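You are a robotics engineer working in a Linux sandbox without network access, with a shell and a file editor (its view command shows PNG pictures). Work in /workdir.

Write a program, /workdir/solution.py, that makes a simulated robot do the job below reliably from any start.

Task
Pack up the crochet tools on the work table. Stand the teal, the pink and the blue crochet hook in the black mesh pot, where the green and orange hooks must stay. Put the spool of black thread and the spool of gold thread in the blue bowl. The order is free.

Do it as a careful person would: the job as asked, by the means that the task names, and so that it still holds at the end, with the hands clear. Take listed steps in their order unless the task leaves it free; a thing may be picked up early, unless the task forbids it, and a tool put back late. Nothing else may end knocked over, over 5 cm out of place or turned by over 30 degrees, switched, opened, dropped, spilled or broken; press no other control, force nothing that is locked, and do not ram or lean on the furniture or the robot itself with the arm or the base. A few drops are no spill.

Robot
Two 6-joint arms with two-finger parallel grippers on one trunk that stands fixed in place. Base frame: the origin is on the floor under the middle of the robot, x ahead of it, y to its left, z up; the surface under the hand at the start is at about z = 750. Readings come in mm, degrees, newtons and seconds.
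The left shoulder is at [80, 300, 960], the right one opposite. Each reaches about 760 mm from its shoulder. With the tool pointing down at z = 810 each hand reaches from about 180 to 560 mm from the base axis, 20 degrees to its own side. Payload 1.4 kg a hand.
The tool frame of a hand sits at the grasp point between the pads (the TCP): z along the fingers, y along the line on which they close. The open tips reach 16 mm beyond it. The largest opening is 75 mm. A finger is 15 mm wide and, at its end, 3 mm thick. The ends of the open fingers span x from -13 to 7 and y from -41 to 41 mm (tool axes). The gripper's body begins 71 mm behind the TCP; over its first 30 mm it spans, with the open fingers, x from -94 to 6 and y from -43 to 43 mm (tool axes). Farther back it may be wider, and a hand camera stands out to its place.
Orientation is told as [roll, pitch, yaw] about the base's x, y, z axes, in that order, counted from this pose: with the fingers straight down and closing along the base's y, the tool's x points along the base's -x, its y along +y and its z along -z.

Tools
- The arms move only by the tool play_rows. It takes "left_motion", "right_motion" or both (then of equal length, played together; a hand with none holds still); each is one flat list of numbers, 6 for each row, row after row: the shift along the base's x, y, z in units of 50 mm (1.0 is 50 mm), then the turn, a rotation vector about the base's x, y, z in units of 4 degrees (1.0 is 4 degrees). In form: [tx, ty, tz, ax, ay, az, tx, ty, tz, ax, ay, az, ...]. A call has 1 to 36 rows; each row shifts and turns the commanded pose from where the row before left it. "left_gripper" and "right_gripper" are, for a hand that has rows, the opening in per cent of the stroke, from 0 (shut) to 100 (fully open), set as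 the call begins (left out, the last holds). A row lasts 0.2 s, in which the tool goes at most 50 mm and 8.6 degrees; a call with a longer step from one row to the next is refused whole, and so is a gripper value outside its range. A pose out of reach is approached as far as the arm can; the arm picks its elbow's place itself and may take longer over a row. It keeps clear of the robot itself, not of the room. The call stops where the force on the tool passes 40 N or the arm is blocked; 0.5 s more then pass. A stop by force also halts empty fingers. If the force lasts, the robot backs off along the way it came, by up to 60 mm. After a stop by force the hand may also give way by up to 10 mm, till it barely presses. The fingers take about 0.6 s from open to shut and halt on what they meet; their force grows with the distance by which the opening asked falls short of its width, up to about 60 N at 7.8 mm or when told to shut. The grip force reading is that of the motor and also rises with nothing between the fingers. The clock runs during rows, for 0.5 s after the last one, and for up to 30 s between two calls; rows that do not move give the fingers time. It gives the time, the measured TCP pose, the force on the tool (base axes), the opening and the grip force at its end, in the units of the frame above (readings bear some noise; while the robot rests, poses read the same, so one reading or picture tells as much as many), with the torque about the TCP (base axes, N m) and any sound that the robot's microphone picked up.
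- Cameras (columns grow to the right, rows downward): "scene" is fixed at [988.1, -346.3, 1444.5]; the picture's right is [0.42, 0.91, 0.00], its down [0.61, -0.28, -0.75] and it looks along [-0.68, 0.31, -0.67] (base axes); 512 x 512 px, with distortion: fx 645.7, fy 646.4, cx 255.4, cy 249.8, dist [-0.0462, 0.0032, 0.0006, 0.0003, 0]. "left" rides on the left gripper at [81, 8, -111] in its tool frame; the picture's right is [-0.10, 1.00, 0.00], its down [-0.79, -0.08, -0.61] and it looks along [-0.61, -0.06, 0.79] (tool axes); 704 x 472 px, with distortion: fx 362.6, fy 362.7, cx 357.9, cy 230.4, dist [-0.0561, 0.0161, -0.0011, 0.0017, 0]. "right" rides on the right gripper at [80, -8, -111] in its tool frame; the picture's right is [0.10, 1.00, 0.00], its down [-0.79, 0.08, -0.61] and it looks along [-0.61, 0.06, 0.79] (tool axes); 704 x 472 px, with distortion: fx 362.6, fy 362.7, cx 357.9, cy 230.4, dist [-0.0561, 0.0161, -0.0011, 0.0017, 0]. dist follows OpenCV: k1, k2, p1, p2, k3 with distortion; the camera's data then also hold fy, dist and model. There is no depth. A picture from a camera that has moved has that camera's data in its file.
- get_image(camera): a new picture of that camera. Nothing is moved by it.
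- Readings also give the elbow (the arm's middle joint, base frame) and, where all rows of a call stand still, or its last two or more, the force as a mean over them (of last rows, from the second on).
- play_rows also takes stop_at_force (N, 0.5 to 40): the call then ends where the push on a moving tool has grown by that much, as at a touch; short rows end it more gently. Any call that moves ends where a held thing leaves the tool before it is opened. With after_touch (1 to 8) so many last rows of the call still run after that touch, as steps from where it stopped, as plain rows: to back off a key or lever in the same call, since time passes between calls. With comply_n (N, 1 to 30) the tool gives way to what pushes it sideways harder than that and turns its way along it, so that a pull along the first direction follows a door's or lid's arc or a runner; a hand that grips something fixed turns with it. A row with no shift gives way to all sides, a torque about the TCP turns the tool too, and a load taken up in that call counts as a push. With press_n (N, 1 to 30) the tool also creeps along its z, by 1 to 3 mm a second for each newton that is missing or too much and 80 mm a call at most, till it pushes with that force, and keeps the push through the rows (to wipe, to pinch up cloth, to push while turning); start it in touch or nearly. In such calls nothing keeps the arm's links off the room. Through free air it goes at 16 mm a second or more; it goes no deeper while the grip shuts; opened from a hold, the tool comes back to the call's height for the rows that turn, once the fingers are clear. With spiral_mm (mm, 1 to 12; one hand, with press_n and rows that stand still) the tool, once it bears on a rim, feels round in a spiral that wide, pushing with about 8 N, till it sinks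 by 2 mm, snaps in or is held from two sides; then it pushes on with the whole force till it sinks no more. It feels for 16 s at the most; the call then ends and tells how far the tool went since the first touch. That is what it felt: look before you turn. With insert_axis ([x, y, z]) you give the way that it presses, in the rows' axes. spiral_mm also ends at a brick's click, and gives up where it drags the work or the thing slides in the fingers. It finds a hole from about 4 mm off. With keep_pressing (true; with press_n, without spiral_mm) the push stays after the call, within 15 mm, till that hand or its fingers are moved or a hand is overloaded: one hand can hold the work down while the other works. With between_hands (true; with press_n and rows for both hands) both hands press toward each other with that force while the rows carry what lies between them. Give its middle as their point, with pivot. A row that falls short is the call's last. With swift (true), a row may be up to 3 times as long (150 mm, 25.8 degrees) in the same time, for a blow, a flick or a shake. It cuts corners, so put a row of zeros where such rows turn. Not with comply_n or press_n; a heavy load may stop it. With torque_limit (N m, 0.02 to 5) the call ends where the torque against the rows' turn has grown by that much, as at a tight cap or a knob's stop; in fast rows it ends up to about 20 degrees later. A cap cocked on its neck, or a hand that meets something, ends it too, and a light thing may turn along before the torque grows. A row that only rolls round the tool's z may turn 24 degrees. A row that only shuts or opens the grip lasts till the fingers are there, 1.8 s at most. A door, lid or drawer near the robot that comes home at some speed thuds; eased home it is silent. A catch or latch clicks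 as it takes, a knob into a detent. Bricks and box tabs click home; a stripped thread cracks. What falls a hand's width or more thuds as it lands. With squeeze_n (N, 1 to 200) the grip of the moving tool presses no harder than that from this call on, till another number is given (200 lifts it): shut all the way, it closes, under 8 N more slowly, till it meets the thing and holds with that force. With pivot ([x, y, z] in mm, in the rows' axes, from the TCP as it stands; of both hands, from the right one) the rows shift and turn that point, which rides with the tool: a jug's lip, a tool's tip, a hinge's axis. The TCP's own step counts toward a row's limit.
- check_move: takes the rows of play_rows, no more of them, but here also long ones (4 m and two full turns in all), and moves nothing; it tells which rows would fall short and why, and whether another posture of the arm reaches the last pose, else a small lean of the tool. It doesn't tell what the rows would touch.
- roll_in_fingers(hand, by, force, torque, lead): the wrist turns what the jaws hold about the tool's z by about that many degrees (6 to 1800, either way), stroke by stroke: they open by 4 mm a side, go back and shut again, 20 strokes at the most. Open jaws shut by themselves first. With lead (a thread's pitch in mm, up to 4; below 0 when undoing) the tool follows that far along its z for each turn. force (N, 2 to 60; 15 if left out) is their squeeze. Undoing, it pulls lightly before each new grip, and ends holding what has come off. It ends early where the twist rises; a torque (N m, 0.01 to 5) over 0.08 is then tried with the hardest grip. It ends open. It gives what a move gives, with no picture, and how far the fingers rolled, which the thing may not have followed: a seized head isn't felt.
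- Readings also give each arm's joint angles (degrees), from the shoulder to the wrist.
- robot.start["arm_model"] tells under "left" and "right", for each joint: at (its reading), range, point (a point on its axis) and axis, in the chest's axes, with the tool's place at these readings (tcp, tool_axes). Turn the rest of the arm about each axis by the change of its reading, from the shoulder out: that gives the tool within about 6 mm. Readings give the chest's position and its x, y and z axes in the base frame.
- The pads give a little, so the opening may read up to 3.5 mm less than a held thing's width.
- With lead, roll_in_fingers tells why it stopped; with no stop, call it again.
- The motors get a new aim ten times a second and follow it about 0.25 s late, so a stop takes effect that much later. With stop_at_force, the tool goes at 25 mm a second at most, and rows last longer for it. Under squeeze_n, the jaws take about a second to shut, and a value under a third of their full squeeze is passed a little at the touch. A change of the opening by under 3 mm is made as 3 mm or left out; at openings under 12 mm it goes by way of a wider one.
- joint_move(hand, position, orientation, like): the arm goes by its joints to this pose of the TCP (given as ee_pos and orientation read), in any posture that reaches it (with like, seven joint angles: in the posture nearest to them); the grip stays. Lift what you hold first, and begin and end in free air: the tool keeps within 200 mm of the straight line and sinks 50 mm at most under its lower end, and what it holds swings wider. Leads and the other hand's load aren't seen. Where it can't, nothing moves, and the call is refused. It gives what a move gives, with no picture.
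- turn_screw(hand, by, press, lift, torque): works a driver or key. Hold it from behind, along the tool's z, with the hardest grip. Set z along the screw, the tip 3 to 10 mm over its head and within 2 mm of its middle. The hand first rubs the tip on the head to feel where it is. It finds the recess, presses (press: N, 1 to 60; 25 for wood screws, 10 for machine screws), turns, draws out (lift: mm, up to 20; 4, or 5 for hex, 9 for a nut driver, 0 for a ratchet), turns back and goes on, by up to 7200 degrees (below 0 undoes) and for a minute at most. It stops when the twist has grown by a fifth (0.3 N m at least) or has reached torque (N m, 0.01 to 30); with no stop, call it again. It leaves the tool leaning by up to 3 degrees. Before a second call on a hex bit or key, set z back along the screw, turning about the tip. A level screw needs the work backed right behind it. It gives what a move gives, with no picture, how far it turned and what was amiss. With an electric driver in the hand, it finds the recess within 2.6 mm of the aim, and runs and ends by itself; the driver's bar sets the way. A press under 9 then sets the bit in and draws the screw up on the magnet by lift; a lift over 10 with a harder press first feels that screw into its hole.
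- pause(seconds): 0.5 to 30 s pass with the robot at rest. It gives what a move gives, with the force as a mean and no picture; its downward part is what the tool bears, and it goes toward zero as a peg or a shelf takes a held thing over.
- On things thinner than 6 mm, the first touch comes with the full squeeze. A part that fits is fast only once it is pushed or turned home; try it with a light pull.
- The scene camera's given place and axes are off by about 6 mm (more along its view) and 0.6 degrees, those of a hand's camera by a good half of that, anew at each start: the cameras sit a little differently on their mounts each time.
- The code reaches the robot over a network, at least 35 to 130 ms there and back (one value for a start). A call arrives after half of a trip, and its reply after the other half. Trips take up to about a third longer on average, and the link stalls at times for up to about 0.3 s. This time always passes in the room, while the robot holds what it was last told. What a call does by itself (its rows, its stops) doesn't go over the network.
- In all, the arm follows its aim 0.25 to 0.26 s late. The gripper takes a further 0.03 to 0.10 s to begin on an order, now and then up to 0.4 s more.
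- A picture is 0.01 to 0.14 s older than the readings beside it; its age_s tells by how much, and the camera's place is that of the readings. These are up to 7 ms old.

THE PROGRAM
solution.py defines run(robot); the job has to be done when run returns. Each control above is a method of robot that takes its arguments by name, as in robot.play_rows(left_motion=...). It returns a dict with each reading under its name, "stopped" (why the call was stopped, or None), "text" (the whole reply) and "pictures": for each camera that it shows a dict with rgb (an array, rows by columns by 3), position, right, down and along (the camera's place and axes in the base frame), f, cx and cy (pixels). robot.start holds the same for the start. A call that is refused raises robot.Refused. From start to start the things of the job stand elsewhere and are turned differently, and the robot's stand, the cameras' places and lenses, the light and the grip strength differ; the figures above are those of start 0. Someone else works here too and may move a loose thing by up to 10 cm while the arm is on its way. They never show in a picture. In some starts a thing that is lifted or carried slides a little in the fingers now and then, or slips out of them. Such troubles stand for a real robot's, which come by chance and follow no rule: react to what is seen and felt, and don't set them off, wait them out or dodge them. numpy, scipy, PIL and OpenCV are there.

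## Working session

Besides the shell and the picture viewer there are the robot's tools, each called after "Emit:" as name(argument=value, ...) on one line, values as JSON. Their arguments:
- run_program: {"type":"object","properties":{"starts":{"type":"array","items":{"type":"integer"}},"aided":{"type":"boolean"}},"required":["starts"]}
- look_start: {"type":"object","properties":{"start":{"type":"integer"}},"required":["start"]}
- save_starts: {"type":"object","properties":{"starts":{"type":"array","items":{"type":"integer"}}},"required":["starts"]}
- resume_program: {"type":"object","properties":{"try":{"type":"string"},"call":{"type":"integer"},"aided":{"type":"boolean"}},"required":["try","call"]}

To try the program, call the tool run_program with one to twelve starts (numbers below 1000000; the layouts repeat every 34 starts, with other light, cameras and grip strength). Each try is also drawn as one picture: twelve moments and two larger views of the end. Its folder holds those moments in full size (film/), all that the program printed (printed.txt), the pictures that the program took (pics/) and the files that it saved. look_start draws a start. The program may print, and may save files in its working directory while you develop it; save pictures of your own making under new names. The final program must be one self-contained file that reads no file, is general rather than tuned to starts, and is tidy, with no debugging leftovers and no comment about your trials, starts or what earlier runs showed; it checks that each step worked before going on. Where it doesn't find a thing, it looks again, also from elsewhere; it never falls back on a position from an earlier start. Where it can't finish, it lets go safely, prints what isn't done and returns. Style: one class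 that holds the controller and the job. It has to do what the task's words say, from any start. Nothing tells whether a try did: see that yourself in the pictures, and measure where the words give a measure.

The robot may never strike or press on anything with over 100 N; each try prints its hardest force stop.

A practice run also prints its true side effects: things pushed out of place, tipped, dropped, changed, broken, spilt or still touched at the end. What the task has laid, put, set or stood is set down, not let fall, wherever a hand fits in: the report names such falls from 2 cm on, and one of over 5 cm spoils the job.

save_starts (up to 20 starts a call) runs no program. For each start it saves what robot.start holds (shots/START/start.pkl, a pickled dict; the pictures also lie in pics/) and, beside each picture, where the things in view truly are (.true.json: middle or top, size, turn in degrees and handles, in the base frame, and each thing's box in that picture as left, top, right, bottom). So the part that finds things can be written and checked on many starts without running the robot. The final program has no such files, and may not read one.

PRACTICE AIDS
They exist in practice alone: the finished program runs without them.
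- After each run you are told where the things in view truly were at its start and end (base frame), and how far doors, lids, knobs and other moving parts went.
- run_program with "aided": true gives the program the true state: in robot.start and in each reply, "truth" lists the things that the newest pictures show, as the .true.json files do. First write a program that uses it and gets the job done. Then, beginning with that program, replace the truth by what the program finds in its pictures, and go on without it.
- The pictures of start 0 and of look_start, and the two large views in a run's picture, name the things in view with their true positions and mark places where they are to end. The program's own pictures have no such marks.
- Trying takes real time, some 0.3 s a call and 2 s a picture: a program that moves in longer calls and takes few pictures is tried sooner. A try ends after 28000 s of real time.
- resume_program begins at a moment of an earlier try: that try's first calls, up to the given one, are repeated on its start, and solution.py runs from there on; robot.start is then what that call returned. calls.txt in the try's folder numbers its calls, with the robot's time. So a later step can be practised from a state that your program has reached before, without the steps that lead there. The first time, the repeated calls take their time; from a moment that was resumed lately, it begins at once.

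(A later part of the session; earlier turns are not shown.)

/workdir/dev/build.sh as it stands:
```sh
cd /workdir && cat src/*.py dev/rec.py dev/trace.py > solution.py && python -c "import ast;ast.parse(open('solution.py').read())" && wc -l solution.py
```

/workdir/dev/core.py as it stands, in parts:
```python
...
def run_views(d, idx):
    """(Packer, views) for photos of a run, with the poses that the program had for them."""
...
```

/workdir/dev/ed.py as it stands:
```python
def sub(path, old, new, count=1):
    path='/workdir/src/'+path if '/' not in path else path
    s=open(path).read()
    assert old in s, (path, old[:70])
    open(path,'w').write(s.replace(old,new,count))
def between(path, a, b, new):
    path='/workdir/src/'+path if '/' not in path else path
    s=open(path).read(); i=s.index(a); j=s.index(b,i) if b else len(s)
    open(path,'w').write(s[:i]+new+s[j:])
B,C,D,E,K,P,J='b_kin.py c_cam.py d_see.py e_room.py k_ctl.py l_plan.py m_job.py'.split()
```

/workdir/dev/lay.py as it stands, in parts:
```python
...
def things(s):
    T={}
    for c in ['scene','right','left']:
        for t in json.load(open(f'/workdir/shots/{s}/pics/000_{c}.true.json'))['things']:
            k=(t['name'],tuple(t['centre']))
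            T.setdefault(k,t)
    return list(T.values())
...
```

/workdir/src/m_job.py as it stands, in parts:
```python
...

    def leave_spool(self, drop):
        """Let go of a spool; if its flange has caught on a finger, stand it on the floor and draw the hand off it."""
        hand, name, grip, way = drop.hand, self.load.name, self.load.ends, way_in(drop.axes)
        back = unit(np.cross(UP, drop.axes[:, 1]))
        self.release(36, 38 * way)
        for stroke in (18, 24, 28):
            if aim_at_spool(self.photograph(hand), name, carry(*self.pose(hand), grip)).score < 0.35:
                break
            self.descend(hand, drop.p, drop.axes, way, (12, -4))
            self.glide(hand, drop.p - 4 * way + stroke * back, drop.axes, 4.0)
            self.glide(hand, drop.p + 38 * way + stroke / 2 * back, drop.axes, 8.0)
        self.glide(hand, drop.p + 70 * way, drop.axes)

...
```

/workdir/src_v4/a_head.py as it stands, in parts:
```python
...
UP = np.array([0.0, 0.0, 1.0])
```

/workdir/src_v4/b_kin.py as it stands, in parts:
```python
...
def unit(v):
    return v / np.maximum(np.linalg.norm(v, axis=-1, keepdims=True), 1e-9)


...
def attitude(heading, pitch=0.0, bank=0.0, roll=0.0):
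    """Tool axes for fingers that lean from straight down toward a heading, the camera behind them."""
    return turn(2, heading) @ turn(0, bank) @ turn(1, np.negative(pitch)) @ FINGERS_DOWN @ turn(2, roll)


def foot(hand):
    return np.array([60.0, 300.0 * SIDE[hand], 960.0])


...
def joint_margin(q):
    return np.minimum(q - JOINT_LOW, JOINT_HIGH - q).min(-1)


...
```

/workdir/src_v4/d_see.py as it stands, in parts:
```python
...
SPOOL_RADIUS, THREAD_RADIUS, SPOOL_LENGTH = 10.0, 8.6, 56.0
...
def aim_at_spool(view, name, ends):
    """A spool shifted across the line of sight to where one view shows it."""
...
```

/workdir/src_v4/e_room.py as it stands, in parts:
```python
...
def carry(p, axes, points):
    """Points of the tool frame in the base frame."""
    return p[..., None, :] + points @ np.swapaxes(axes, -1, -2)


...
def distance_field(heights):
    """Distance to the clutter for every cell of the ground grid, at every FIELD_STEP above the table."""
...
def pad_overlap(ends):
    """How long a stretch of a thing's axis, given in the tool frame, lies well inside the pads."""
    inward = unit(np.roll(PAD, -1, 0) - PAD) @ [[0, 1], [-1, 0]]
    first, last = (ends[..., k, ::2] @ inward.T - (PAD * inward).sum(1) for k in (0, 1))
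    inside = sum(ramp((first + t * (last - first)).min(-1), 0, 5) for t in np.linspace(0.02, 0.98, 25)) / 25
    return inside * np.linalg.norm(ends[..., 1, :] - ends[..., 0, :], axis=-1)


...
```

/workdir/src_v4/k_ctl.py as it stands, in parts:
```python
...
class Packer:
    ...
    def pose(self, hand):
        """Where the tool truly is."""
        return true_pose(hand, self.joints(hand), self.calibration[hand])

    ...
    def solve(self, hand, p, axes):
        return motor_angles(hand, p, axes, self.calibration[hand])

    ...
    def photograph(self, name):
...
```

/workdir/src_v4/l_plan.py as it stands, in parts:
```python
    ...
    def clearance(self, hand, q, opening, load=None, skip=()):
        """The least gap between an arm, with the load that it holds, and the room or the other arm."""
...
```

View /workdir/dev/o.png

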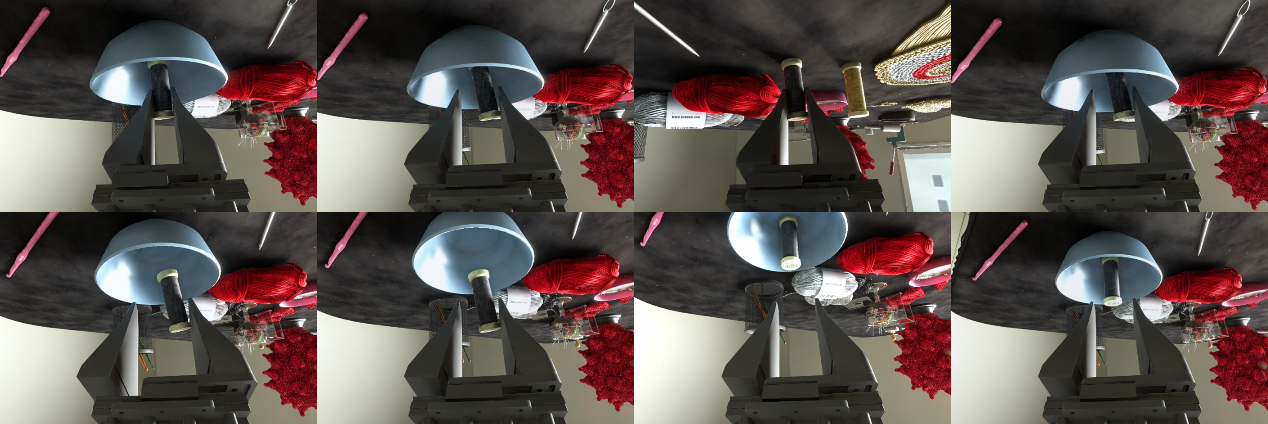

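```bash
cd /workdir/dev && python - <<'E'
from ed import *
sub(J,'''    def leave_spool(self, drop):
''','''    def is_caught(self, hand, name, grip):
        """Whether a spool that was let go has come along with the hand, hanging on one of the fingers."""
        p, axes = self.pose(hand)
        ends = carry(p, axes, grip)
        match = aim_at_spool(self.photograph(hand), name, ends)
        return match.score > 0.38 and abs((match.ends - ends)[0] @ axes[:, 1]) > 3

    def leave_spool(self, drop):
''')
sub(J,'''            if aim_at_spool(self.photograph(hand), name, carry(*self.pose(hand), grip)).score < 0.35:
''','''            if not self.is_caught(hand, name, grip):
''')
E
cd .. && sh dev/build.sh
```

```text
1919 solution.py
```

Emit:
run_program(starts=[129,130,131,132,134,135])

```text
start 129: the program ran to its end; ended at 557 s after 241 calls; force stops 0; side effects: none; picture: runs/040_start129/film.png
truly, at the start (base frame, mm): crochet hook middle [570.0, 124.0, 752.0], turned 90.0 degrees; hook pot middle [670.0, -220.0, 799.0], turned 0.0 degrees; crochet hook middle [459.0, -159.0, 752.0], turned -92.0 degrees; crochet hook middle [497.0, 72.0, 753.0], turned 122.0 degrees; thread spool middle [623.0, 12.0, 778.0], turned -87.0 degrees; sorting bowl middle [565.0, -85.0, 773.0], turned 176.0 degrees; thread spool middle [746.0, 92.0, 778.0], turned -101.0 degrees; crochet hook middle [661.0, -210.0, 817.0], turned 95.0 degrees; crochet hook middle [677.0, -209.0, 817.0], turned 96.0 degrees; wool needle middle [615.0, 40.0, 751.0], turned 158.0 degrees; fringed eye patch middle [746.0, 279.0, 752.0], its own corners [[631.0, 226.0, 752.0], [828.0, 174.0, 752.0], [865.0, 316.0, 752.0], [673.0, 391.0, 752.0]], 100% lying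 open; yarn end middle [742.0, -212.0, 751.0]; banded yarn skein middle [712.0, -95.0, 774.0]; yarn skein middle [703.0, 9.0, 770.0]; part-used yarn skein middle [786.0, -128.0, 769.0]
truly, at the end (base frame, mm): crochet hook middle [678.0, -234.0, 816.0], turned 72.0 degrees; hook pot middle [670.0, -220.0, 799.0], turned 0.0 degrees; crochet hook middle [667.0, -233.0, 819.0], turned -49.0 degrees; crochet hook middle [683.0, -226.0, 818.0], turned 113.0 degrees; thread spool middle [577.0, -91.0, 782.0], turned -97.0 degrees; sorting bowl middle [565.0, -85.0, 773.0], turned 176.0 degrees; thread spool middle [549.0, -78.0, 782.0], turned -116.0 degrees; crochet hook middle [662.0, -210.0, 817.0], turned 94.0 degrees; crochet hook middle [671.0, -210.0, 816.0], turned 98.0 degrees
All is packed.

start 130: the program ran to its end; ended at 542 s after 241 calls; force stops 0; side effects: none; picture: runs/040_start130/film.png
truly, at the start (base frame, mm): crochet hook middle [520.0, 174.0, 752.0], turned 90.0 degrees; hook pot middle [620.0, -170.0, 799.0], turned 0.0 degrees; crochet hook middle [439.0, 162.0, 752.0], turned 94.0 degrees; crochet hook middle [491.0, 143.0, 753.0], turned 103.0 degrees; thread spool middle [689.0, 158.0, 778.0], turned -54.0 degrees; sorting bowl middle [512.0, -21.0, 773.0], turned 175.0 degrees; thread spool middle [515.0, 274.0, 778.0], turned 4.0 degrees; crochet hook middle [611.0, -160.0, 817.0], turned 95.0 degrees; crochet hook middle [627.0, -159.0, 817.0], turned 96.0 degrees; wool needle middle [565.0, 90.0, 751.0], turned 158.0 degrees; fringed eye patch middle [696.0, 329.0, 752.0], its own corners [[581.0, 276.0, 752.0], [778.0, 224.0, 752.0], [815.0, 366.0, 752.0], [623.0, 441.0, 752.0]], 100%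 lying open; yarn end middle [692.0, -162.0, 751.0]; yarn skein middle [653.0, 59.0, 770.0]; banded yarn skein middle [662.0, -45.0, 774.0]; part-used yarn skein middle [736.0, -78.0, 769.0]
truly, at the end (base frame, mm): crochet hook middle [627.0, -184.0, 816.0], turned 69.0 degrees; hook pot middle [620.0, -170.0, 799.0], turned 0.0 degrees; crochet hook middle [608.0, -188.0, 822.0], turned 101.0 degrees; crochet hook middle [632.0, -176.0, 818.0], turned 115.0 degrees; thread spool middle [524.0, -24.0, 782.0], turned -77.0 degrees; sorting bowl middle [512.0, -21.0, 773.0], turned 175.0 degrees; thread spool middle [497.0, -12.0, 782.0], turned -31.0 degrees; crochet hook middle [611.0, -160.0, 817.0], turned 96.0 degrees; crochet hook middle [620.0, -160.0, 816.0], turned 101.0 degrees; wool needle middle [565.0, 90.0, 751.0], turned 158.0 degrees; fringed eye patch middle [696.0, 329.0, 752.0], its own corners [[581.0, 276.0, 752.0], [778.0, 224.0, 752.0], [815.0, 366.0, 752.0], [623.0, 441.0, 752.0]], 100% lying open
All is packed.

start 131: the program ran to its end; ended at 569 s after 248 calls; force stops 0; side effects: none; picture: runs/040_start131/film.png
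truly, at the start (base frame, mm): crochet hook middle [520.0, 74.0, 752.0], turned 90.0 degrees; hook pot middle [620.0, -270.0, 799.0], turned 0.0 degrees; crochet hook middle [468.0, -84.0, 752.0], turned -173.0 degrees; crochet hook middle [409.0, -217.0, 753.0], turned -98.0 degrees; thread spool middle [719.0, -31.0, 778.0], turned 69.0 degrees; sorting bowl middle [505.0, -189.0, 773.0], turned 85.0 degrees; thread spool middle [537.0, 160.0, 778.0], turned -70.0 degrees; crochet hook middle [611.0, -260.0, 817.0], turned 95.0 degrees; crochet hook middle [627.0, -259.0, 817.0], turned 96.0 degrees; yarn end middle [692.0, -262.0, 751.0]; banded yarn skein middle [662.0, -145.0, 774.0]; fringed eye patch middle [696.0, 229.0, 752.0], its own corners [[581.0, 176.0, 752.0], [778.0, 124.0, 752.0], [815.0, 266.0, 752.0], [623.0, 341.0, 752.0]], 100% lying open; wool needle middle [565.0, -10.0, 751.0], turned 158.0 degrees; part-used yarn skein middle [736.0, -178.0, 769.0]; yarn skein middle [653.0, -41.0, 770.0]; yarn tangle middle [760.0, -112.0, 762.0]
truly, at the end (base frame, mm): crochet hook middle [614.0, -282.0, 816.0], turned 110.0 degrees; hook pot middle [620.0, -270.0, 799.0], turned 0.0 degrees; crochet hook middle [606.0, -258.0, 818.0], turned 85.0 degrees; crochet hook middle [632.0, -280.0, 818.0], turned -87.0 degrees; thread spool middle [514.0, -191.0, 782.0], turned 68.0 degrees; sorting bowl middle [505.0, -189.0, 773.0], turned 85.0 degrees; thread spool middle [486.0, -191.0, 782.0], turned -115.0 degrees; crochet hook middle [615.0, -260.0, 817.0], turned 93.0 degrees; crochet hook middle [624.0, -259.0, 816.0], turned 98.0 degrees; yarn end middle [692.0, -262.0, 751.0]; banded yarn skein middle [662.0, -145.0, 774.0]
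Looking again, because the teal hook is not between the fingers.
All is packed.

start 132: the program ran to its end; ended at 507 s after 224 calls; force stops 0; side effects: none; picture: runs/040_start132/film.png
truly, at the start (base frame, mm): crochet hook middle [570.0, 124.0, 752.0], turned 90.0 degrees; hook pot middle [670.0, -220.0, 799.0], turned 0.0 degrees; crochet hook middle [469.0, 178.0, 752.0], turned 93.0 degrees; crochet hook middle [517.0, 115.0, 753.0], turned 84.0 degrees; thread spool middle [740.0, 86.0, 778.0], turned -180.0 degrees; sorting bowl middle [566.0, -55.0, 773.0], turned -177.0 degrees; thread spool middle [644.0, 73.0, 778.0], turned 142.0 degrees; crochet hook middle [661.0, -210.0, 817.0], turned 95.0 degrees; crochet hook middle [677.0, -209.0, 817.0], turned 96.0 degrees; wool needle middle [615.0, 40.0, 751.0], turned 158.0 degrees; fringed eye patch middle [746.0, 279.0, 752.0], its own corners [[631.0, 226.0, 752.0], [828.0, 174.0, 752.0], [865.0, 316.0, 752.0], [673.0, 391.0, 752.0]], 100% lying open; yarn end middle [742.0, -212.0, 751.0]; banded yarn skein middle [712.0, -95.0, 774.0]; yarn skein middle [703.0, 9.0, 770.0]; part-used yarn skein middle [786.0, -128.0, 769.0]
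truly, at the end (base frame, mm): crochet hook middle [678.0, -233.0, 816.0], turned 71.0 degrees; hook pot middle [670.0, -220.0, 799.0], turned 0.0 degrees; crochet hook middle [661.0, -230.0, 817.0], turned 89.0 degrees; crochet hook middle [653.0, -232.0, 820.0], turned 92.0 degrees; thread spool middle [575.0, -60.0, 782.0], turned 160.0 degrees; sorting bowl middle [566.0, -55.0, 773.0], turned -177.0 degrees; thread spool middle [556.0, -39.0, 782.0], turned 106.0 degrees; crochet hook middle [666.0, -210.0, 816.0], turned 94.0 degrees; crochet hook middle [674.0, -209.0, 816.0], turned 98.0 degrees
All is packed.

start 134: the program ran to its end; ended at 500 s after 217 calls; force stops 0; side effects: none; picture: runs/040_start134/film.png
truly, at the start (base frame, mm): crochet hook middle [520.0, 124.0, 752.0], turned 90.0 degrees; hook pot middle [620.0, -220.0, 799.0], turned 0.0 degrees; crochet hook middle [412.0, -92.0, 752.0], turned -98.0 degrees; crochet hook middle [480.0, 95.0, 753.0], turned 90.0 degrees; thread spool middle [706.0, 86.0, 778.0], turned -90.0 degrees; sorting bowl middle [525.0, -69.0, 773.0], turned -43.0 degrees; thread spool middle [593.0, 138.0, 778.0], turned 94.0 degrees; crochet hook middle [611.0, -210.0, 817.0], turned 95.0 degrees; crochet hook middle [627.0, -209.0, 817.0], turned 96.0 degrees; fringed eye patch middle [696.0, 279.0, 752.0], its own corners [[581.0, 226.0, 752.0], [778.0, 174.0, 752.0], [815.0, 316.0, 752.0], [623.0, 391.0, 752.0]], 100% lying open; yarn end middle [692.0, -212.0, 751.0]; wool needle middle [565.0, 40.0, 751.0], turned 158.0 degrees; banded yarn skein middle [662.0, -95.0, 774.0]; part-used yarn skein middle [736.0, -128.0, 769.0]; yarn skein middle [653.0, 9.0, 770.0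]; yarn tangle middle [760.0, -62.0, 762.0]
truly, at the end (base frame, mm): crochet hook middle [625.0, -231.0, 815.0], turned 81.0 degrees; hook pot middle [620.0, -220.0, 799.0], turned 0.0 degrees; crochet hook middle [628.0, -206.0, 817.0], turned -72.0 degrees; crochet hook middle [612.0, -235.0, 821.0], turned 125.0 degrees; thread spool middle [534.0, -74.0, 782.0], turned -118.0 degrees; sorting bowl middle [525.0, -69.0, 773.0], turned -43.0 degrees; thread spool middle [514.0, -63.0, 782.0], turned 80.0 degrees; crochet hook middle [611.0, -210.0, 817.0], turned 96.0 degrees; crochet hook middle [620.0, -210.0, 816.0], turned 102.0 degrees; fringed eye patch middle [696.0, 279.0, 752.0], its own corners [[581.0, 226.0, 752.0], [778.0, 174.0, 752.0], [815.0, 316.0, 752.0], [623.0, 391.0, 752.0]], 100% lying open; yarn end middle [692.0, -212.0, 751.0]
All is packed.

start 135: the program ran to its end; ended at 552 s after 240 calls; force stops 0; side effects: none; picture: runs/040_start135/film.png
truly, at the start (base frame, mm): crochet hook middle [570.0, 124.0, 752.0], turned 90.0 degrees; hook pot middle [670.0, -220.0, 799.0], turned 0.0 degrees; crochet hook middle [480.0, 102.0, 752.0], turned 99.0 degrees; crochet hook middle [554.0, 139.0, 753.0], turned 86.0 degrees; thread spool middle [709.0, 103.0, 778.0], turned 75.0 degrees; sorting bowl middle [572.0, -51.0, 773.0], turned -86.0 degrees; thread spool middle [625.0, 73.0, 778.0], turned 24.0 degrees; crochet hook middle [661.0, -210.0, 817.0], turned 95.0 degrees; crochet hook middle [677.0, -209.0, 817.0], turned 96.0 degrees; wool needle middle [615.0, 40.0, 751.0], turned 158.0 degrees; fringed eye patch middle [746.0, 279.0, 752.0], its own corners [[631.0, 226.0, 752.0], [828.0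, 174.0, 752.0], [865.0, 316.0, 752.0], [673.0, 391.0, 752.0]], 100% lying open; yarn end middle [742.0, -212.0, 751.0]; banded yarn skein middle [712.0, -95.0, 774.0]; yarn skein middle [703.0, 9.0, 770.0]; part-used yarn skein middle [786.0, -128.0, 769.0]
truly, at the end (base frame, mm): crochet hook middle [675.0, -232.0, 816.0], turned 71.0 degrees; hook pot middle [670.0, -220.0, 799.0], turned 0.0 degrees; crochet hook middle [658.0, -230.0, 818.0], turned 92.0 degrees; crochet hook middle [681.0, -206.0, 819.0], turned -76.0 degrees; thread spool middle [582.0, -55.0, 782.0], turned 58.0 degrees; sorting bowl middle [572.0, -51.0, 773.0], turned -86.0 degrees; thread spool middle [558.0, -42.0, 782.0], turned 11.0 degrees; crochet hook middle [663.0, -210.0, 817.0], turned 94.0 degrees; crochet hook middle [673.0, -209.0, 816.0], turned 98.0 degrees
All is packed.
```

```bash
cd /workdir/dev && cat > t45.py <<'E'
from core import *
m,views=run_views(sys.argv[1],[15]); m.field=distance_field(m.heights)
rng=np.random.default_rng(1); hand='right'; name='black'
ends=m.things[name][np.argsort(m.things[name][:,2])]; axis=UP; middle=ends.mean(0)
bearing=np.degrees(np.arctan2(*(middle-foot(hand))[1::-1])); print(middle,bearing,m.bowl)
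out=[]
for it in range(6):
    n=400000
    heading=bearing+rng.uniform(-35,35,n); pitch=rng.uniform(60,92,n); roll=rng.uniform(-60,60,n)
    pinch=np.column_stack([rng.uniform(-13,3,n),0*roll,rng.uniform(0,14,n)]); opening=np.full(n,40.)
    axes=attitude(heading,pitch,0*pitch,roll)
    skew,flat=-np.arcsin(axes[:,:,1]@axis),unit(-axis@axes*[1,0,1]); swing=SPOOL_RADIUS*np.abs(np.sin(skew))
    grip=pinch[:,None]+(swing[:,None]+SPOOL_LENGTH*np.array([1,0]))[...,None]*flat[:,None]
    overlap=pad_overlap(grip); aside=(overlap+2*swing+3)*np.tan(skew)/2
    p=ends[1]-np.einsum('nij,nj->ni',axes,pinch-np.outer(aside,[0,1,0]))
    q=m.solve(hand,p,axes); ok=np.flatnonzero((joint_margin(q)>0.7)&(overlap>1)&((p+axes@[86,-8,-124])[:,2]>765))[:12000]
    room=np.concatenate([m.clearance(hand,q[b],40.,skip=[name]) for b in np.array_split(ok,20)])
    out.append(np.column_stack([heading[ok],pitch[ok],np.degrees(skew[ok]),pinch[ok][:,::2],overlap[ok],q[ok,2],room]))
A=np.vstack(out); print(len(A))
for lo in (-12,-4,2):
  print('room >',lo,' hd pit skew px pz overlap q3 room')
  for a,b in ((-60,-45),(-45,-35),(-35,-25),(-25,-10),(-10,10),(10,25),(25,35),(35,45),(45,60)):
    B=A[(A[:,2]>=a)&(A[:,2]<b)&(A[:,7]>lo)]
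    if len(B): print('  ',(a,b),len(B),B[B[:,5].argmax()])
E
python t45.py 035_start80
```

```text
[778.2 -21.4 778. ] 21.20317028811514 [582.1 -57.1 796. ]
24445
room > -12  hd pit skew px pz overlap q3 room
   (-60, -45) 2245 [  5.1  71.8 -51.4 -12.2   3.3  11.4  30.9 -12. ]
   (-45, -35) 1075 [  4.5  72.7 -43.9 -12.6   5.7  11.   30.9  -8.7]
   (-35, -25) 172 [  8.9  72.8 -34.   -6.8   9.1   5.5  31.9  -4.4]
   (-25, -10) 1 [ 12.6  73.1 -24.6  -0.2  12.    1.   32.  -10. ]
   (-10, 10) 2 [ 21.4  73.4   9.8   0.4  13.2   1.5  30.9 -10.4]
   (10, 25) 91 [ 31.5  74.1  24.5  -4.6  10.3   4.5  32.5 -10. ]
   (25, 35) 1033 [ 28.6  73.6  33.2 -12.9   7.6  11.   32.3 -10. ]
   (35, 45) 4202 [ 29.9  73.6  38.4 -12.7   5.7  12.2  31.4 -10. ]
   (45, 60) 8507 [ 33.1  72.4  55.4 -12.5   1.8  11.8  32.   -7.3]
room > -4  hd pit skew px pz overlap q3 room
   (-60, -45) 180 [ -1.2  73.7 -46.   -8.5   8.1   5.7  31.7  -3.9]
   (-45, -35) 317 [ -0.   73.4 -44.5  -8.4   8.1   5.8  31.8  -3.6]
   (-35, -25) 82 [  7.6  72.5 -33.3  -8.    9.6   5.2  31.3  -2.8]
   (25, 35) 116 [38.2 74.9 31.9 -8.4 10.2  5.4 33.1 -3.2]
   (35, 45) 1364 [ 37.2  73.5  40.9 -12.4   6.   11.3  31.2  -2.1]
   (45, 60) 2404 [ 35.2  72.2  49.6 -12.7   3.3  11.8  31.   -1. ]
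room > 2  hd pit skew px pz overlap q3 room
   (-45, -35) 13 [ -0.9  73.2 -41.   -5.7  10.6   2.1  31.4   2.8]
   (-35, -25) 6 [  1.1  74.  -33.4  -3.6  11.5   1.8  31.4   3.1]
   (25, 35) 5 [40.3 73.8 34.2 -4.7 11.   2.6 31.8  2.8]
   (35, 45) 300 [ 38.   72.8  41.9 -11.1   7.3   8.5  31.7   2. ]
   (45, 60) 631 [ 34.7  71.5  45.9 -11.    5.6   9.6  31.1   2.5]
```

```bash
cd /workdir; ls; wc -l src/*; cat dev/build.sh; cat src/a_head.py src/b_kin.py src/c_cam.py
```

```text
cache
dev
pics
runs
shots
solution.py
src
src_v1
src_v2
src_v3
src_v4
start0
   17 src/a_head.py
  128 src/b_kin.py
  223 src/c_cam.py
  377 src/d_see.py
  133 src/e_room.py
  268 src/k_ctl.py
  234 src/l_plan.py
  453 src/m_job.py
 1833 total
cd /workdir && cat src/*.py dev/rec.py dev/trace.py > solution.py && python -c "import ast;ast.parse(open('solution.py').read())" && wc -l solution.py
"""Pack up the crochet tools: three hooks into the mesh pot, two spools into the blue bowl.

The robot first photographs the table with both hand cameras and calibrates its arms on the
cloth's texture. Every grasp and every release is then planned against what the cameras show,
looked at again from close by, and checked afterwards. Units are mm and degrees, in the base frame.
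"""
from types import SimpleNamespace as Record

import cv2
import numpy as np
from scipy import ndimage
from scipy.optimize import least_squares, minimize
from scipy.spatial.transform import Rotation

TABLE = 750.0
UP = np.array([0.0, 0.0, 1.0])

# ---------------------------------------------------------------- the arms

SIDE = {"left": 1, "right": -1}
OTHER = {"left": "right", "right": "left"}
STROKE = 75.0
UPPER_ARM, FOREARM, WRIST, STRAIGHT_ELBOW = 264.0, 252.25, 74.0, 13.76
WRIST_TO_TCP = np.array([44.0, 0.0, 166.3])
JOINT_LOW = np.array([-148.0, -88.0, 30.0, -88.0, 2.0, -118.0])
JOINT_HIGH = np.array([173.0, 118.0, 175.0, 88.0, 178.0, 118.0])
FINGERS_DOWN = np.diag([-1.0, 1.0, -1.0])
LINK_WEIGHTS = np.array([13.7, 9.8, 4.9, 3.9, 6.9])

# By how much friction makes each link trail its command, and which share of that the motor does not read.
FRICTION = np.array([0.32, 0.45, 0.3, 0.2, 0.28, 0.26])
UNREAD = np.array([0.44, 0, 0, 0, 0.28, 0.15])

# An arm's calibration: 6 joint offsets, 3 for the shift of its foot, 4 for the sag of joints 2 to 5
# per N m, 6 for the seat of its camera and 3 for the tilt of its foot. These are the prior's mean and spread.
ARM_MEAN = np.array([0.0] * 9 + [0.04, 0.11, 0.31, 0.63] + [0, 0, -1.3, 0, 0, 0] + [0, -1.0, 0])
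ARM_SPREAD = np.array([1, 1, 1, 3, 3, 3, 12, 8, 5, 0.015, 0.04, 0.07, 0.12, 0.7, 0.5, 0.9, 0.35, 0.35, 0.35, 0.2, 0.4, 0.01])


def unit(v):
    return v / np.maximum(np.linalg.norm(v, axis=-1, keepdims=True), 1e-9)


def turn(axis, degrees):
    """Rotation matrices about the x, y or z axis (0, 1, 2)."""
    a = np.radians(degrees)
    i, j = (axis + 1) % 3, (axis + 2) % 3
    m = np.zeros(np.shape(a) + (3, 3))
    m[..., axis, axis] = 1
    m[..., i, i] = m[..., j, j] = np.cos(a)
    m[..., j, i] = np.sin(a)
    m[..., i, j] = -np.sin(a)
    return m


def from_rotvec(degrees):
    return Rotation.from_rotvec(degrees, degrees=True).as_matrix()


def to_rotvec(matrix):
    return Rotation.from_matrix(matrix).as_rotvec(degrees=True)


def attitude(heading, pitch=0.0, bank=0.0, roll=0.0):
    """Tool axes for fingers that lean from straight down toward a heading, the camera behind them."""
    return turn(2, heading) @ turn(0, bank) @ turn(1, np.negative(pitch)) @ FINGERS_DOWN @ turn(2, roll)


def foot(hand):
    return np.array([60.0, 300.0 * SIDE[hand], 960.0])


def chain(hand, q):
    """Shoulder, elbow, wrist joint, wrist centre and TCP, the wrist's axes and the tool's axes."""
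    q1, q2, q3, q4, q5, q6 = np.moveaxis(q, -1, 0)
    swing = turn(2, -SIDE[hand] * q1)
    wrist_axes = swing @ turn(1, q2 + q3 + q4)
    tool = wrist_axes @ turn(0, -SIDE[hand] * (q5 - 90)) @ turn(2, -SIDE[hand] * q6)
    links = [foot(hand) + 20 * swing[..., 0], UPPER_ARM * (swing @ turn(1, q2))[..., 2],
             FOREARM * (swing @ turn(1, q2 + q3 - STRAIGHT_ELBOW))[..., 2],
             WRIST * wrist_axes[..., 2], tool @ WRIST_TO_TCP]
    return np.cumsum(np.stack(links, -2), -2), wrist_axes, tool


def forward(hand, q):
    points, _, tool = chain(hand, q)
    return points[..., 4, :], tool


def inverse(hand, p, axes):
    """Joint angles for a tool pose; out of reach, the elbow's angle lies below its range."""
    w = p - axes @ WRIST_TO_TCP - foot(hand)
    swing = np.degrees(np.arctan2(w[..., 1], w[..., 0]))
    m = turn(2, -swing) @ axes
    pitch = np.arctan2(m[..., 0, 2], m[..., 2, 2]) % (2 * np.pi)
    out = np.hypot(w[..., 0], w[..., 1]) - 20 - WRIST * np.sin(pitch)
    rise = w[..., 2] - WRIST * np.cos(pitch)
    cosine = (out ** 2 + rise ** 2 - UPPER_ARM ** 2 - FOREARM ** 2) / (2 * UPPER_ARM * FOREARM)
    bend = np.arccos(np.clip(cosine, -1, 1)) - np.sqrt(2 * np.maximum(cosine - 1, 0))
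    lift = np.arctan2(out, rise) - np.arctan2(FOREARM * np.sin(bend), UPPER_ARM + FOREARM * np.cos(bend))
    q2, q3 = np.degrees(lift), np.degrees(bend) + STRAIGHT_ELBOW
    q5 = 90 + SIDE[hand] * np.degrees(np.arcsin(np.clip(m[..., 1, 2], -1, 1)))
    q6 = -SIDE[hand] * np.degrees(np.arctan2(m[..., 1, 0], m[..., 1, 1]))
    return np.stack([-SIDE[hand] * swing, q2, q3, np.degrees(pitch) - q2 - q3, q5, q6], -1)


def joint_margin(q):
    return np.minimum(q - JOINT_LOW, JOINT_HIGH - q).min(-1)


def within_limits(q):
    """Joint angles held to their ranges; where the elbow is too straight, the hand is drawn in along the arm."""
    short = np.maximum(JOINT_LOW[2] - q[..., 2:3], 0)
    return np.clip(q + short * [0, -0.5, 1, -0.5, 0, 0], JOINT_LOW, JOINT_HIGH)


def joint_error(hand, q, calibration):
    """How far the links stand from the motors' readings: fixed offsets and sag under their weight."""
    points, wrist_axes, tool = chain(hand, q)
    masses = np.concatenate([(points[..., :3, :] + points[..., 1:4, :]) / 2, points[..., 3:4, :],
                             (points[..., 4, :] + tool @ [-40.0, 0, -95])[..., None, :]], -2)
    error = np.zeros(np.shape(q)) + calibration[:6]
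    for j in range(4):
        axis = wrist_axes[..., 1] if j < 3 else -SIDE[hand] * wrist_axes[..., 0]
        moment = (LINK_WEIGHTS[j:, None] * (masses[..., j:, :] - points[..., j:j + 1, :])).sum(-2) / 1000
        error[..., j + 1] += calibration[9 + j] * (moment[..., 0] * axis[..., 1] - moment[..., 1] * axis[..., 0])
    return error


def true_chain(hand, q, calibration):
    """Where the joints and the TCP truly are at the motors' angles, and the tool's axes."""
    points, _, tool = chain(hand, q + joint_error(hand, q, calibration))
    tilt = from_rotvec(calibration[19:])
    return (points - foot(hand)) @ tilt.T + foot(hand) + calibration[6:9], tilt @ tool


def true_pose(hand, q, calibration):
    points, tool = true_chain(hand, q, calibration)
    return points[..., 4, :], tool


def motor_angles(hand, p, axes, calibration):
    tilt = from_rotvec(calibration[19:])
    q = inverse(hand, (p - calibration[6:9] - foot(hand)) @ tilt + foot(hand), tilt.T @ axes)
    return q - joint_error(hand, q - calibration[:6], calibration)
# ---------------------------------------------------------------- cameras

# Hull of one finger, measured from its pad, and the outlines of both as the left camera sees them.
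FINGER_HULL = np.array([(7, 0, 17), (7, 3.5, 16), (7, 10, -14), (7, 25, -54), (7, 25, -72), (7, 2, -72),
                        (-6, 0, 17), (-13, 0, 13), (-60, 2, -30), (-94, 2, -50), (-94, 25, -72)], float)
FINGER_OUTLINES = [
    [(6, -40.8, 15.4), (6, -43, 6), (6, -45.3, -7.5), (6, -46.6, -12.7), (6, -50.7, -21.2), (6, -54.8, -29.8)],
    [(6, 40.5, 13.9), (6, 42.4, 1.5), (6, 45, -10.6), (6, 47.1, -16.7), (6, 51.7, -28.7)],
    [(4.5, -37.5, 16.4), (-1.6, -37.5, 15.7), (-8.1, -38, 13.8), (-18.2, -38.7, 5.5), (-36.5, -40, -12.4)],
    [(4.1, 37.5, 17.7), (-5.3, 37.5, 18.7), (-15.1, 38, 13.9), (-25.4, 38.7, 5.7), (-41.7, 40, -11.4)]]


def nominal_seat(hand):
    """Place and axes (right, down, along) of a hand's camera in the tool frame."""
    s = SIDE[hand]
    axes = [[-0.0974 * s, -0.787, -0.6092], [0.9952, -0.077 * s, -0.0597 * s], [0, -0.6122, 0.7907]]
    return np.array([80.45, 7.9 * s, -111.5]), Rotation.from_matrix(axes).as_matrix()


def make_view(name, picture):
    axes = Rotation.from_matrix(np.column_stack([picture[k] for k in ("right", "down", "along")])).as_matrix()
    lens = np.array([[picture["f"], 0, picture["cx"]], [0, picture.get("fy", picture["f"]), picture["cy"]], [0, 0, 1.0]])
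    return Record(name=name, rgb=np.asarray(picture["rgb"]), place=np.array(picture["position"], float), axes=axes,
                  lens=lens, dist=np.array(picture.get("dist", np.zeros(5)), float))


def project(view, points):
    """Pixels of points; what lies behind or far beside the camera lands outside the picture."""
    c = (points - view.place) @ view.axes
    depth = np.maximum(c[..., 2], 0.6 * np.hypot(c[..., 0], c[..., 1]) + 1e-6)
    x, y = c[..., 0] / depth, c[..., 1] / depth
    k1, k2, p1, p2, k3 = view.dist
    r2 = x * x + y * y
    gain = 1 + r2 * (k1 + r2 * (k2 + r2 * k3))
    u = x * gain + 2 * p1 * x * y + p2 * (r2 + 2 * x * x)
    v = y * gain + 2 * p2 * x * y + p1 * (r2 + 2 * y * y)
    return np.stack([view.lens[0, 0] * u + view.lens[0, 2], view.lens[1, 1] * v + view.lens[1, 2]], -1)


def rays(view, pixels):
    flat = cv2.undistortPoints(np.asarray(pixels, float).reshape(-1, 1, 2), view.lens, view.dist)[:, 0]
    return unit(np.column_stack([flat, np.ones(len(flat))]) @ view.axes.T)


def meet_plane(origin, directions, point, normal=UP):
    return origin + directions * (((point - origin) @ normal) / (directions @ normal))[..., None]


def sample(image, pixels):
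    """The image's values at pixels of any shape; 0 outside."""
    flat = pixels.reshape(-1, 2).astype(np.float32)
    rows = np.resize(flat, (-(-len(flat) // 512), 512, 2))
    values = cv2.remap(image, rows, None, cv2.INTER_LINEAR)
    return values.reshape((-1,) + image.shape[2:])[:len(flat)].reshape(pixels.shape[:-1] + image.shape[2:])


def blur(image, sigma):
    return cv2.GaussianBlur(image, (0, 0), sigma)


def fill_hull(mask, view, points):
    ahead = (points - view.place) @ view.axes[:, 2] > 5
    if ahead.sum() > 2:
        cv2.fillConvexPoly(mask, cv2.convexHull(project(view, points[ahead]).astype(np.int32)), 1)
    return mask


def robot_mask(view, arms, margin):
    """1 where the robot hides the room; arms maps a hand to its joint points, tool axes and opening."""
    mask = np.zeros(view.rgb.shape[:2], np.uint8)
    ball = unit(np.array(np.meshgrid(*[[-1.0, 0, 1]] * 3)).reshape(3, -1).T)
    for hand, (joints, tool, opening) in arms.items():
        for s in (1, -1):
            fill_hull(mask, view, joints[4] + ((FINGER_HULL + [0, opening / 2, 0]) * [1, s, 1]) @ tool.T)
        body = np.array(np.meshgrid([7.0, -95], [-50.0, 50], [-63.0, -100])).reshape(3, -1).T
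        fill_hull(mask, view, joints[4] + body @ tool.T)
        if hand != view.name:
            neck, stalk, lens = joints[4] + np.array([[-44, 0, -100], [-20, 0, -124], [86, 0, -124]]) @ tool.T
            for a, b, radius in [(joints[0], joints[1], 45), (joints[1], joints[2], 45), (joints[2], joints[3], 62),
                                 (joints[3], neck, 42), (stalk, lens, 14)]:
                fill_hull(mask, view, np.vstack([a + radius * ball, b + radius * ball]))
    return cv2.dilate(mask, np.ones((2 * margin + 1,) * 2, np.uint8))


def seat_from_fingers(hand, views):
    """The camera's place in the tool frame, from the outline of the open fingers, which never moves."""
    slopes = []
    for view in views:
        grey = blur(np.log(view.rgb.mean(2, dtype=np.float32) + 10), 0.8)
        slopes.append(np.hypot(cv2.Sobel(grey, cv2.CV_32F, 1, 0), cv2.Sobel(grey, cv2.CV_32F, 0, 1)))
    edges = np.sqrt(np.minimum(np.median(slopes, 0), 0.8)).astype(np.float32)
    edges -= blur(edges, 5)
    outline = np.vstack([np.linspace(a, b, 8) for line in FINGER_OUTLINES for a, b in zip(line, line[1:])])
    outline[:, 1] *= SIDE[hand]
    place, axes = nominal_seat(hand)
    camera = Record(place=np.zeros(3), axes=axes, lens=views[0].lens, dist=views[0].dist)
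    for span, steps, sigma in ((10, 21, 1.5), (1.6, 9, 0.7), (0.4, 9, 0.5)):
        places = place + np.array(np.meshgrid(*[np.linspace(-span, span, steps)] * 3)).reshape(3, -1).T
        place = places[sample(blur(edges, sigma), project(camera, outline - places[:, None])).mean(1).argmax()]
    return place


# ---------------------------------------------------------------- registration on the cloth

def table_grid(step):
    x, y = np.meshgrid(np.arange(270.0, 920, step), np.arange(-500.0, 500, step), indexing="ij")
    return np.stack([x, y, np.full_like(x, TABLE)], -1)


CLOTH_STEP = 1.5
CLOTH = table_grid(CLOTH_STEP)


def pixel_size(view, points):
    """Length on the table that one pixel covers."""
    return ((points - view.place) ** 2).sum(-1) / max(view.place[2] - TABLE, 1) / view.lens[0, 0]


def cloth_texture(view):
    """The bare cloth's mottling as seen from above, and the weight that each of its cells deserves."""
    smooth = blur(view.rgb.astype(np.float32), 1.2)
    bare = (np.ptp(smooth, axis=2) < 0.22 * (smooth.max(2) + 25)) & (smooth.mean(2) < 115) & (view.hidden == 0)
    bare = cv2.erode(bare.astype(np.uint8), np.ones((5, 5), np.uint8)).astype(np.float32)
    pixels, size = project(view, CLOTH), pixel_size(view, CLOTH)
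    valid = ((sample(bare, pixels) > 0.99) & (size < 3.5)).astype(np.float32)
    grey = sample(np.log(blur(view.rgb.mean(2, dtype=np.float32), 0.8) + 12), pixels) * valid
    fine, broad = (blur(grey, sigma) / (blur(valid, sigma) + 1e-4) for sigma in (1.2, 7))
    return np.clip(fine - broad, -0.12, 0.12) * valid, (valid / (1 + size)).astype(np.float32)


def blend_textures(textures):
    weight = sum(w for _, w in textures)
    return sum(t * w for t, w in textures) / (weight + 1e-6), weight


def match_textures(a, b, radius, step=16, half=16):
    """Pairs of table points at which two textures show the same patch, outliers removed."""
    shared = cv2.blur(((a[1] > 0) & (b[1] > 0)).astype(np.float32), (2 * half + 1,) * 2)
    edge = half + radius
    pairs = []
    for i, j in np.argwhere(shared[edge:-edge:step, edge:-edge:step] > 0.7) * step + edge:
        fit = cv2.matchTemplate(b[0][i - edge:i + edge + 1, j - edge:j + edge + 1],
                                a[0][i - half:i + half + 1, j - half:j + half + 1], cv2.TM_CCOEFF_NORMED)
        r, c = np.unravel_index(fit.argmax(), fit.shape)
        if fit[r, c] > 0.5 and 0 < r < 2 * radius and 0 < c < 2 * radius:
            peak = [k - radius + (f[0] - f[2]) / (2 * (f[0] + f[2] - 2 * f[1]) - 1e-9)
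                    for k, f in ((r, fit[r - 1:r + 2, c]), (c, fit[r, c - 1:c + 2]))]
            pairs.append((CLOTH[i, j], CLOTH[i, j] + CLOTH_STEP * np.append(peak, 0)))
    pairs = np.array(pairs).reshape(-1, 2, 3)
    if len(pairs) < 8:
        return pairs[:0]
    warp, inliers = cv2.findHomography(pairs[:, 0, :2].copy(), pairs[:, 1, :2].copy(), cv2.RANSAC, 3.0)
    return pairs[:0] if warp is None or inliers.sum() < 8 else pairs[inliers.ravel() > 0]


def register(view, reference, radii, spread):
    """Correct a view's pose till its cloth agrees with the reference; False leaves it as it was."""
    place, axes, change = view.place, view.axes, np.zeros(6)
    for radius in radii:
        pairs = match_textures(cloth_texture(view), reference, radius, step=12)
        if len(pairs) < 10:
            view.place, view.axes = place, axes
            return False
        seen = (pairs[:, 0] - view.place) @ view.axes

        def misfit(x):
            hits = meet_plane(place + x[:3], seen @ (from_rotvec(x[3:]) @ axes).T, TABLE * UP)
            return np.append((hits - pairs[:, 1])[:, :2], x / np.repeat(spread, 3))

        change = least_squares(misfit, change, loss="soft_l1").x
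        view.place, view.axes = place + change[:3], from_rotvec(change[3:]) @ axes
    return True


def camera_pose(hand, q, seat, calibration):
    p, tool = true_pose(hand, q, calibration)
    return p + tool @ (seat + calibration[13:16]), tool @ from_rotvec(calibration[16:19]) @ nominal_seat(hand)[1]


def soften(errors, scale):
    """Errors for a least-squares fit in which outliers count less."""
    return errors / (1 + (errors / scale) ** 2) ** 0.25


def adjust(views, seats, calibrations, scene_pose):
    """Bundle adjustment of the views' poses and both arms' calibrations over all pairs of views."""
    textures = [cloth_texture(view) for view in views]
    index, seen, spread = [], [], []
    for a in range(len(views)):
        for b in range(a):
            pairs = match_textures(textures[a], textures[b], 6, step=22)
            index += [(a, b)] * len(pairs)
            seen.append(np.stack([(pairs[:, k] - views[v].place) @ views[v].axes for k, v in enumerate((a, b))], 1))
            spread.append(0.6 + 0.3 * (pixel_size(views[a], pairs[:, 0]) + pixel_size(views[b], pairs[:, 1])))
    index, seen, spread = np.array(index, int).reshape(-1, 2), np.vstack(seen), np.concatenate(spread)
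    places, axes = np.array([v.place for v in views]), np.array([v.axes for v in views])
    own = {name: [i for i, v in enumerate(views) if v.name == name] for name in ("scene", *SIDE)}

    def unpack(x):
        change = x[:6 * len(views)].reshape(-1, 6)
        arms = dict(zip(SIDE, x[6 * len(views):].reshape(2, -1)))
        return places + change[:, :3], from_rotvec(change[:, 3:]) @ axes, arms

    def misfit(x):
        place, axis, arms = unpack(x)
        hits = meet_plane(place[index], np.einsum("nkij,nkj->nki", axis[index], seen), TABLE * UP)
        terms = [soften((hits[:, 0] - hits[:, 1])[:, :2] / spread[:, None], 1)]
        for name, rows in own.items():
            if rows and name == "scene":
                terms += [(place[rows] - scene_pose[0]) / 5, to_rotvec(axis[rows] @ scene_pose[1].T) / 0.45]
            elif rows:
                p, a = camera_pose(name, np.array([views[i].q for i in rows]), seats[name], arms[name])
                terms += [soften((place[rows] - p) / 0.7, 1.5), soften(to_rotvec(axis[rows] @ a.transpose(0, 2, 1)) / 0.13, 1.5)]
        terms += [(arms[hand] - ARM_MEAN) / ARM_SPREAD for hand in SIDE]
        return np.concatenate([t.ravel() for t in terms])

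    start = np.concatenate([np.zeros(6 * len(views)), calibrations["left"], calibrations["right"]])
    place, axis, arms = unpack(least_squares(misfit, start, method="lm", ftol=1e-3, max_nfev=8 * len(start)).x)
    for view, p, a in zip(views, place, axis):
        view.place, view.axes = p, a
    return arms
```

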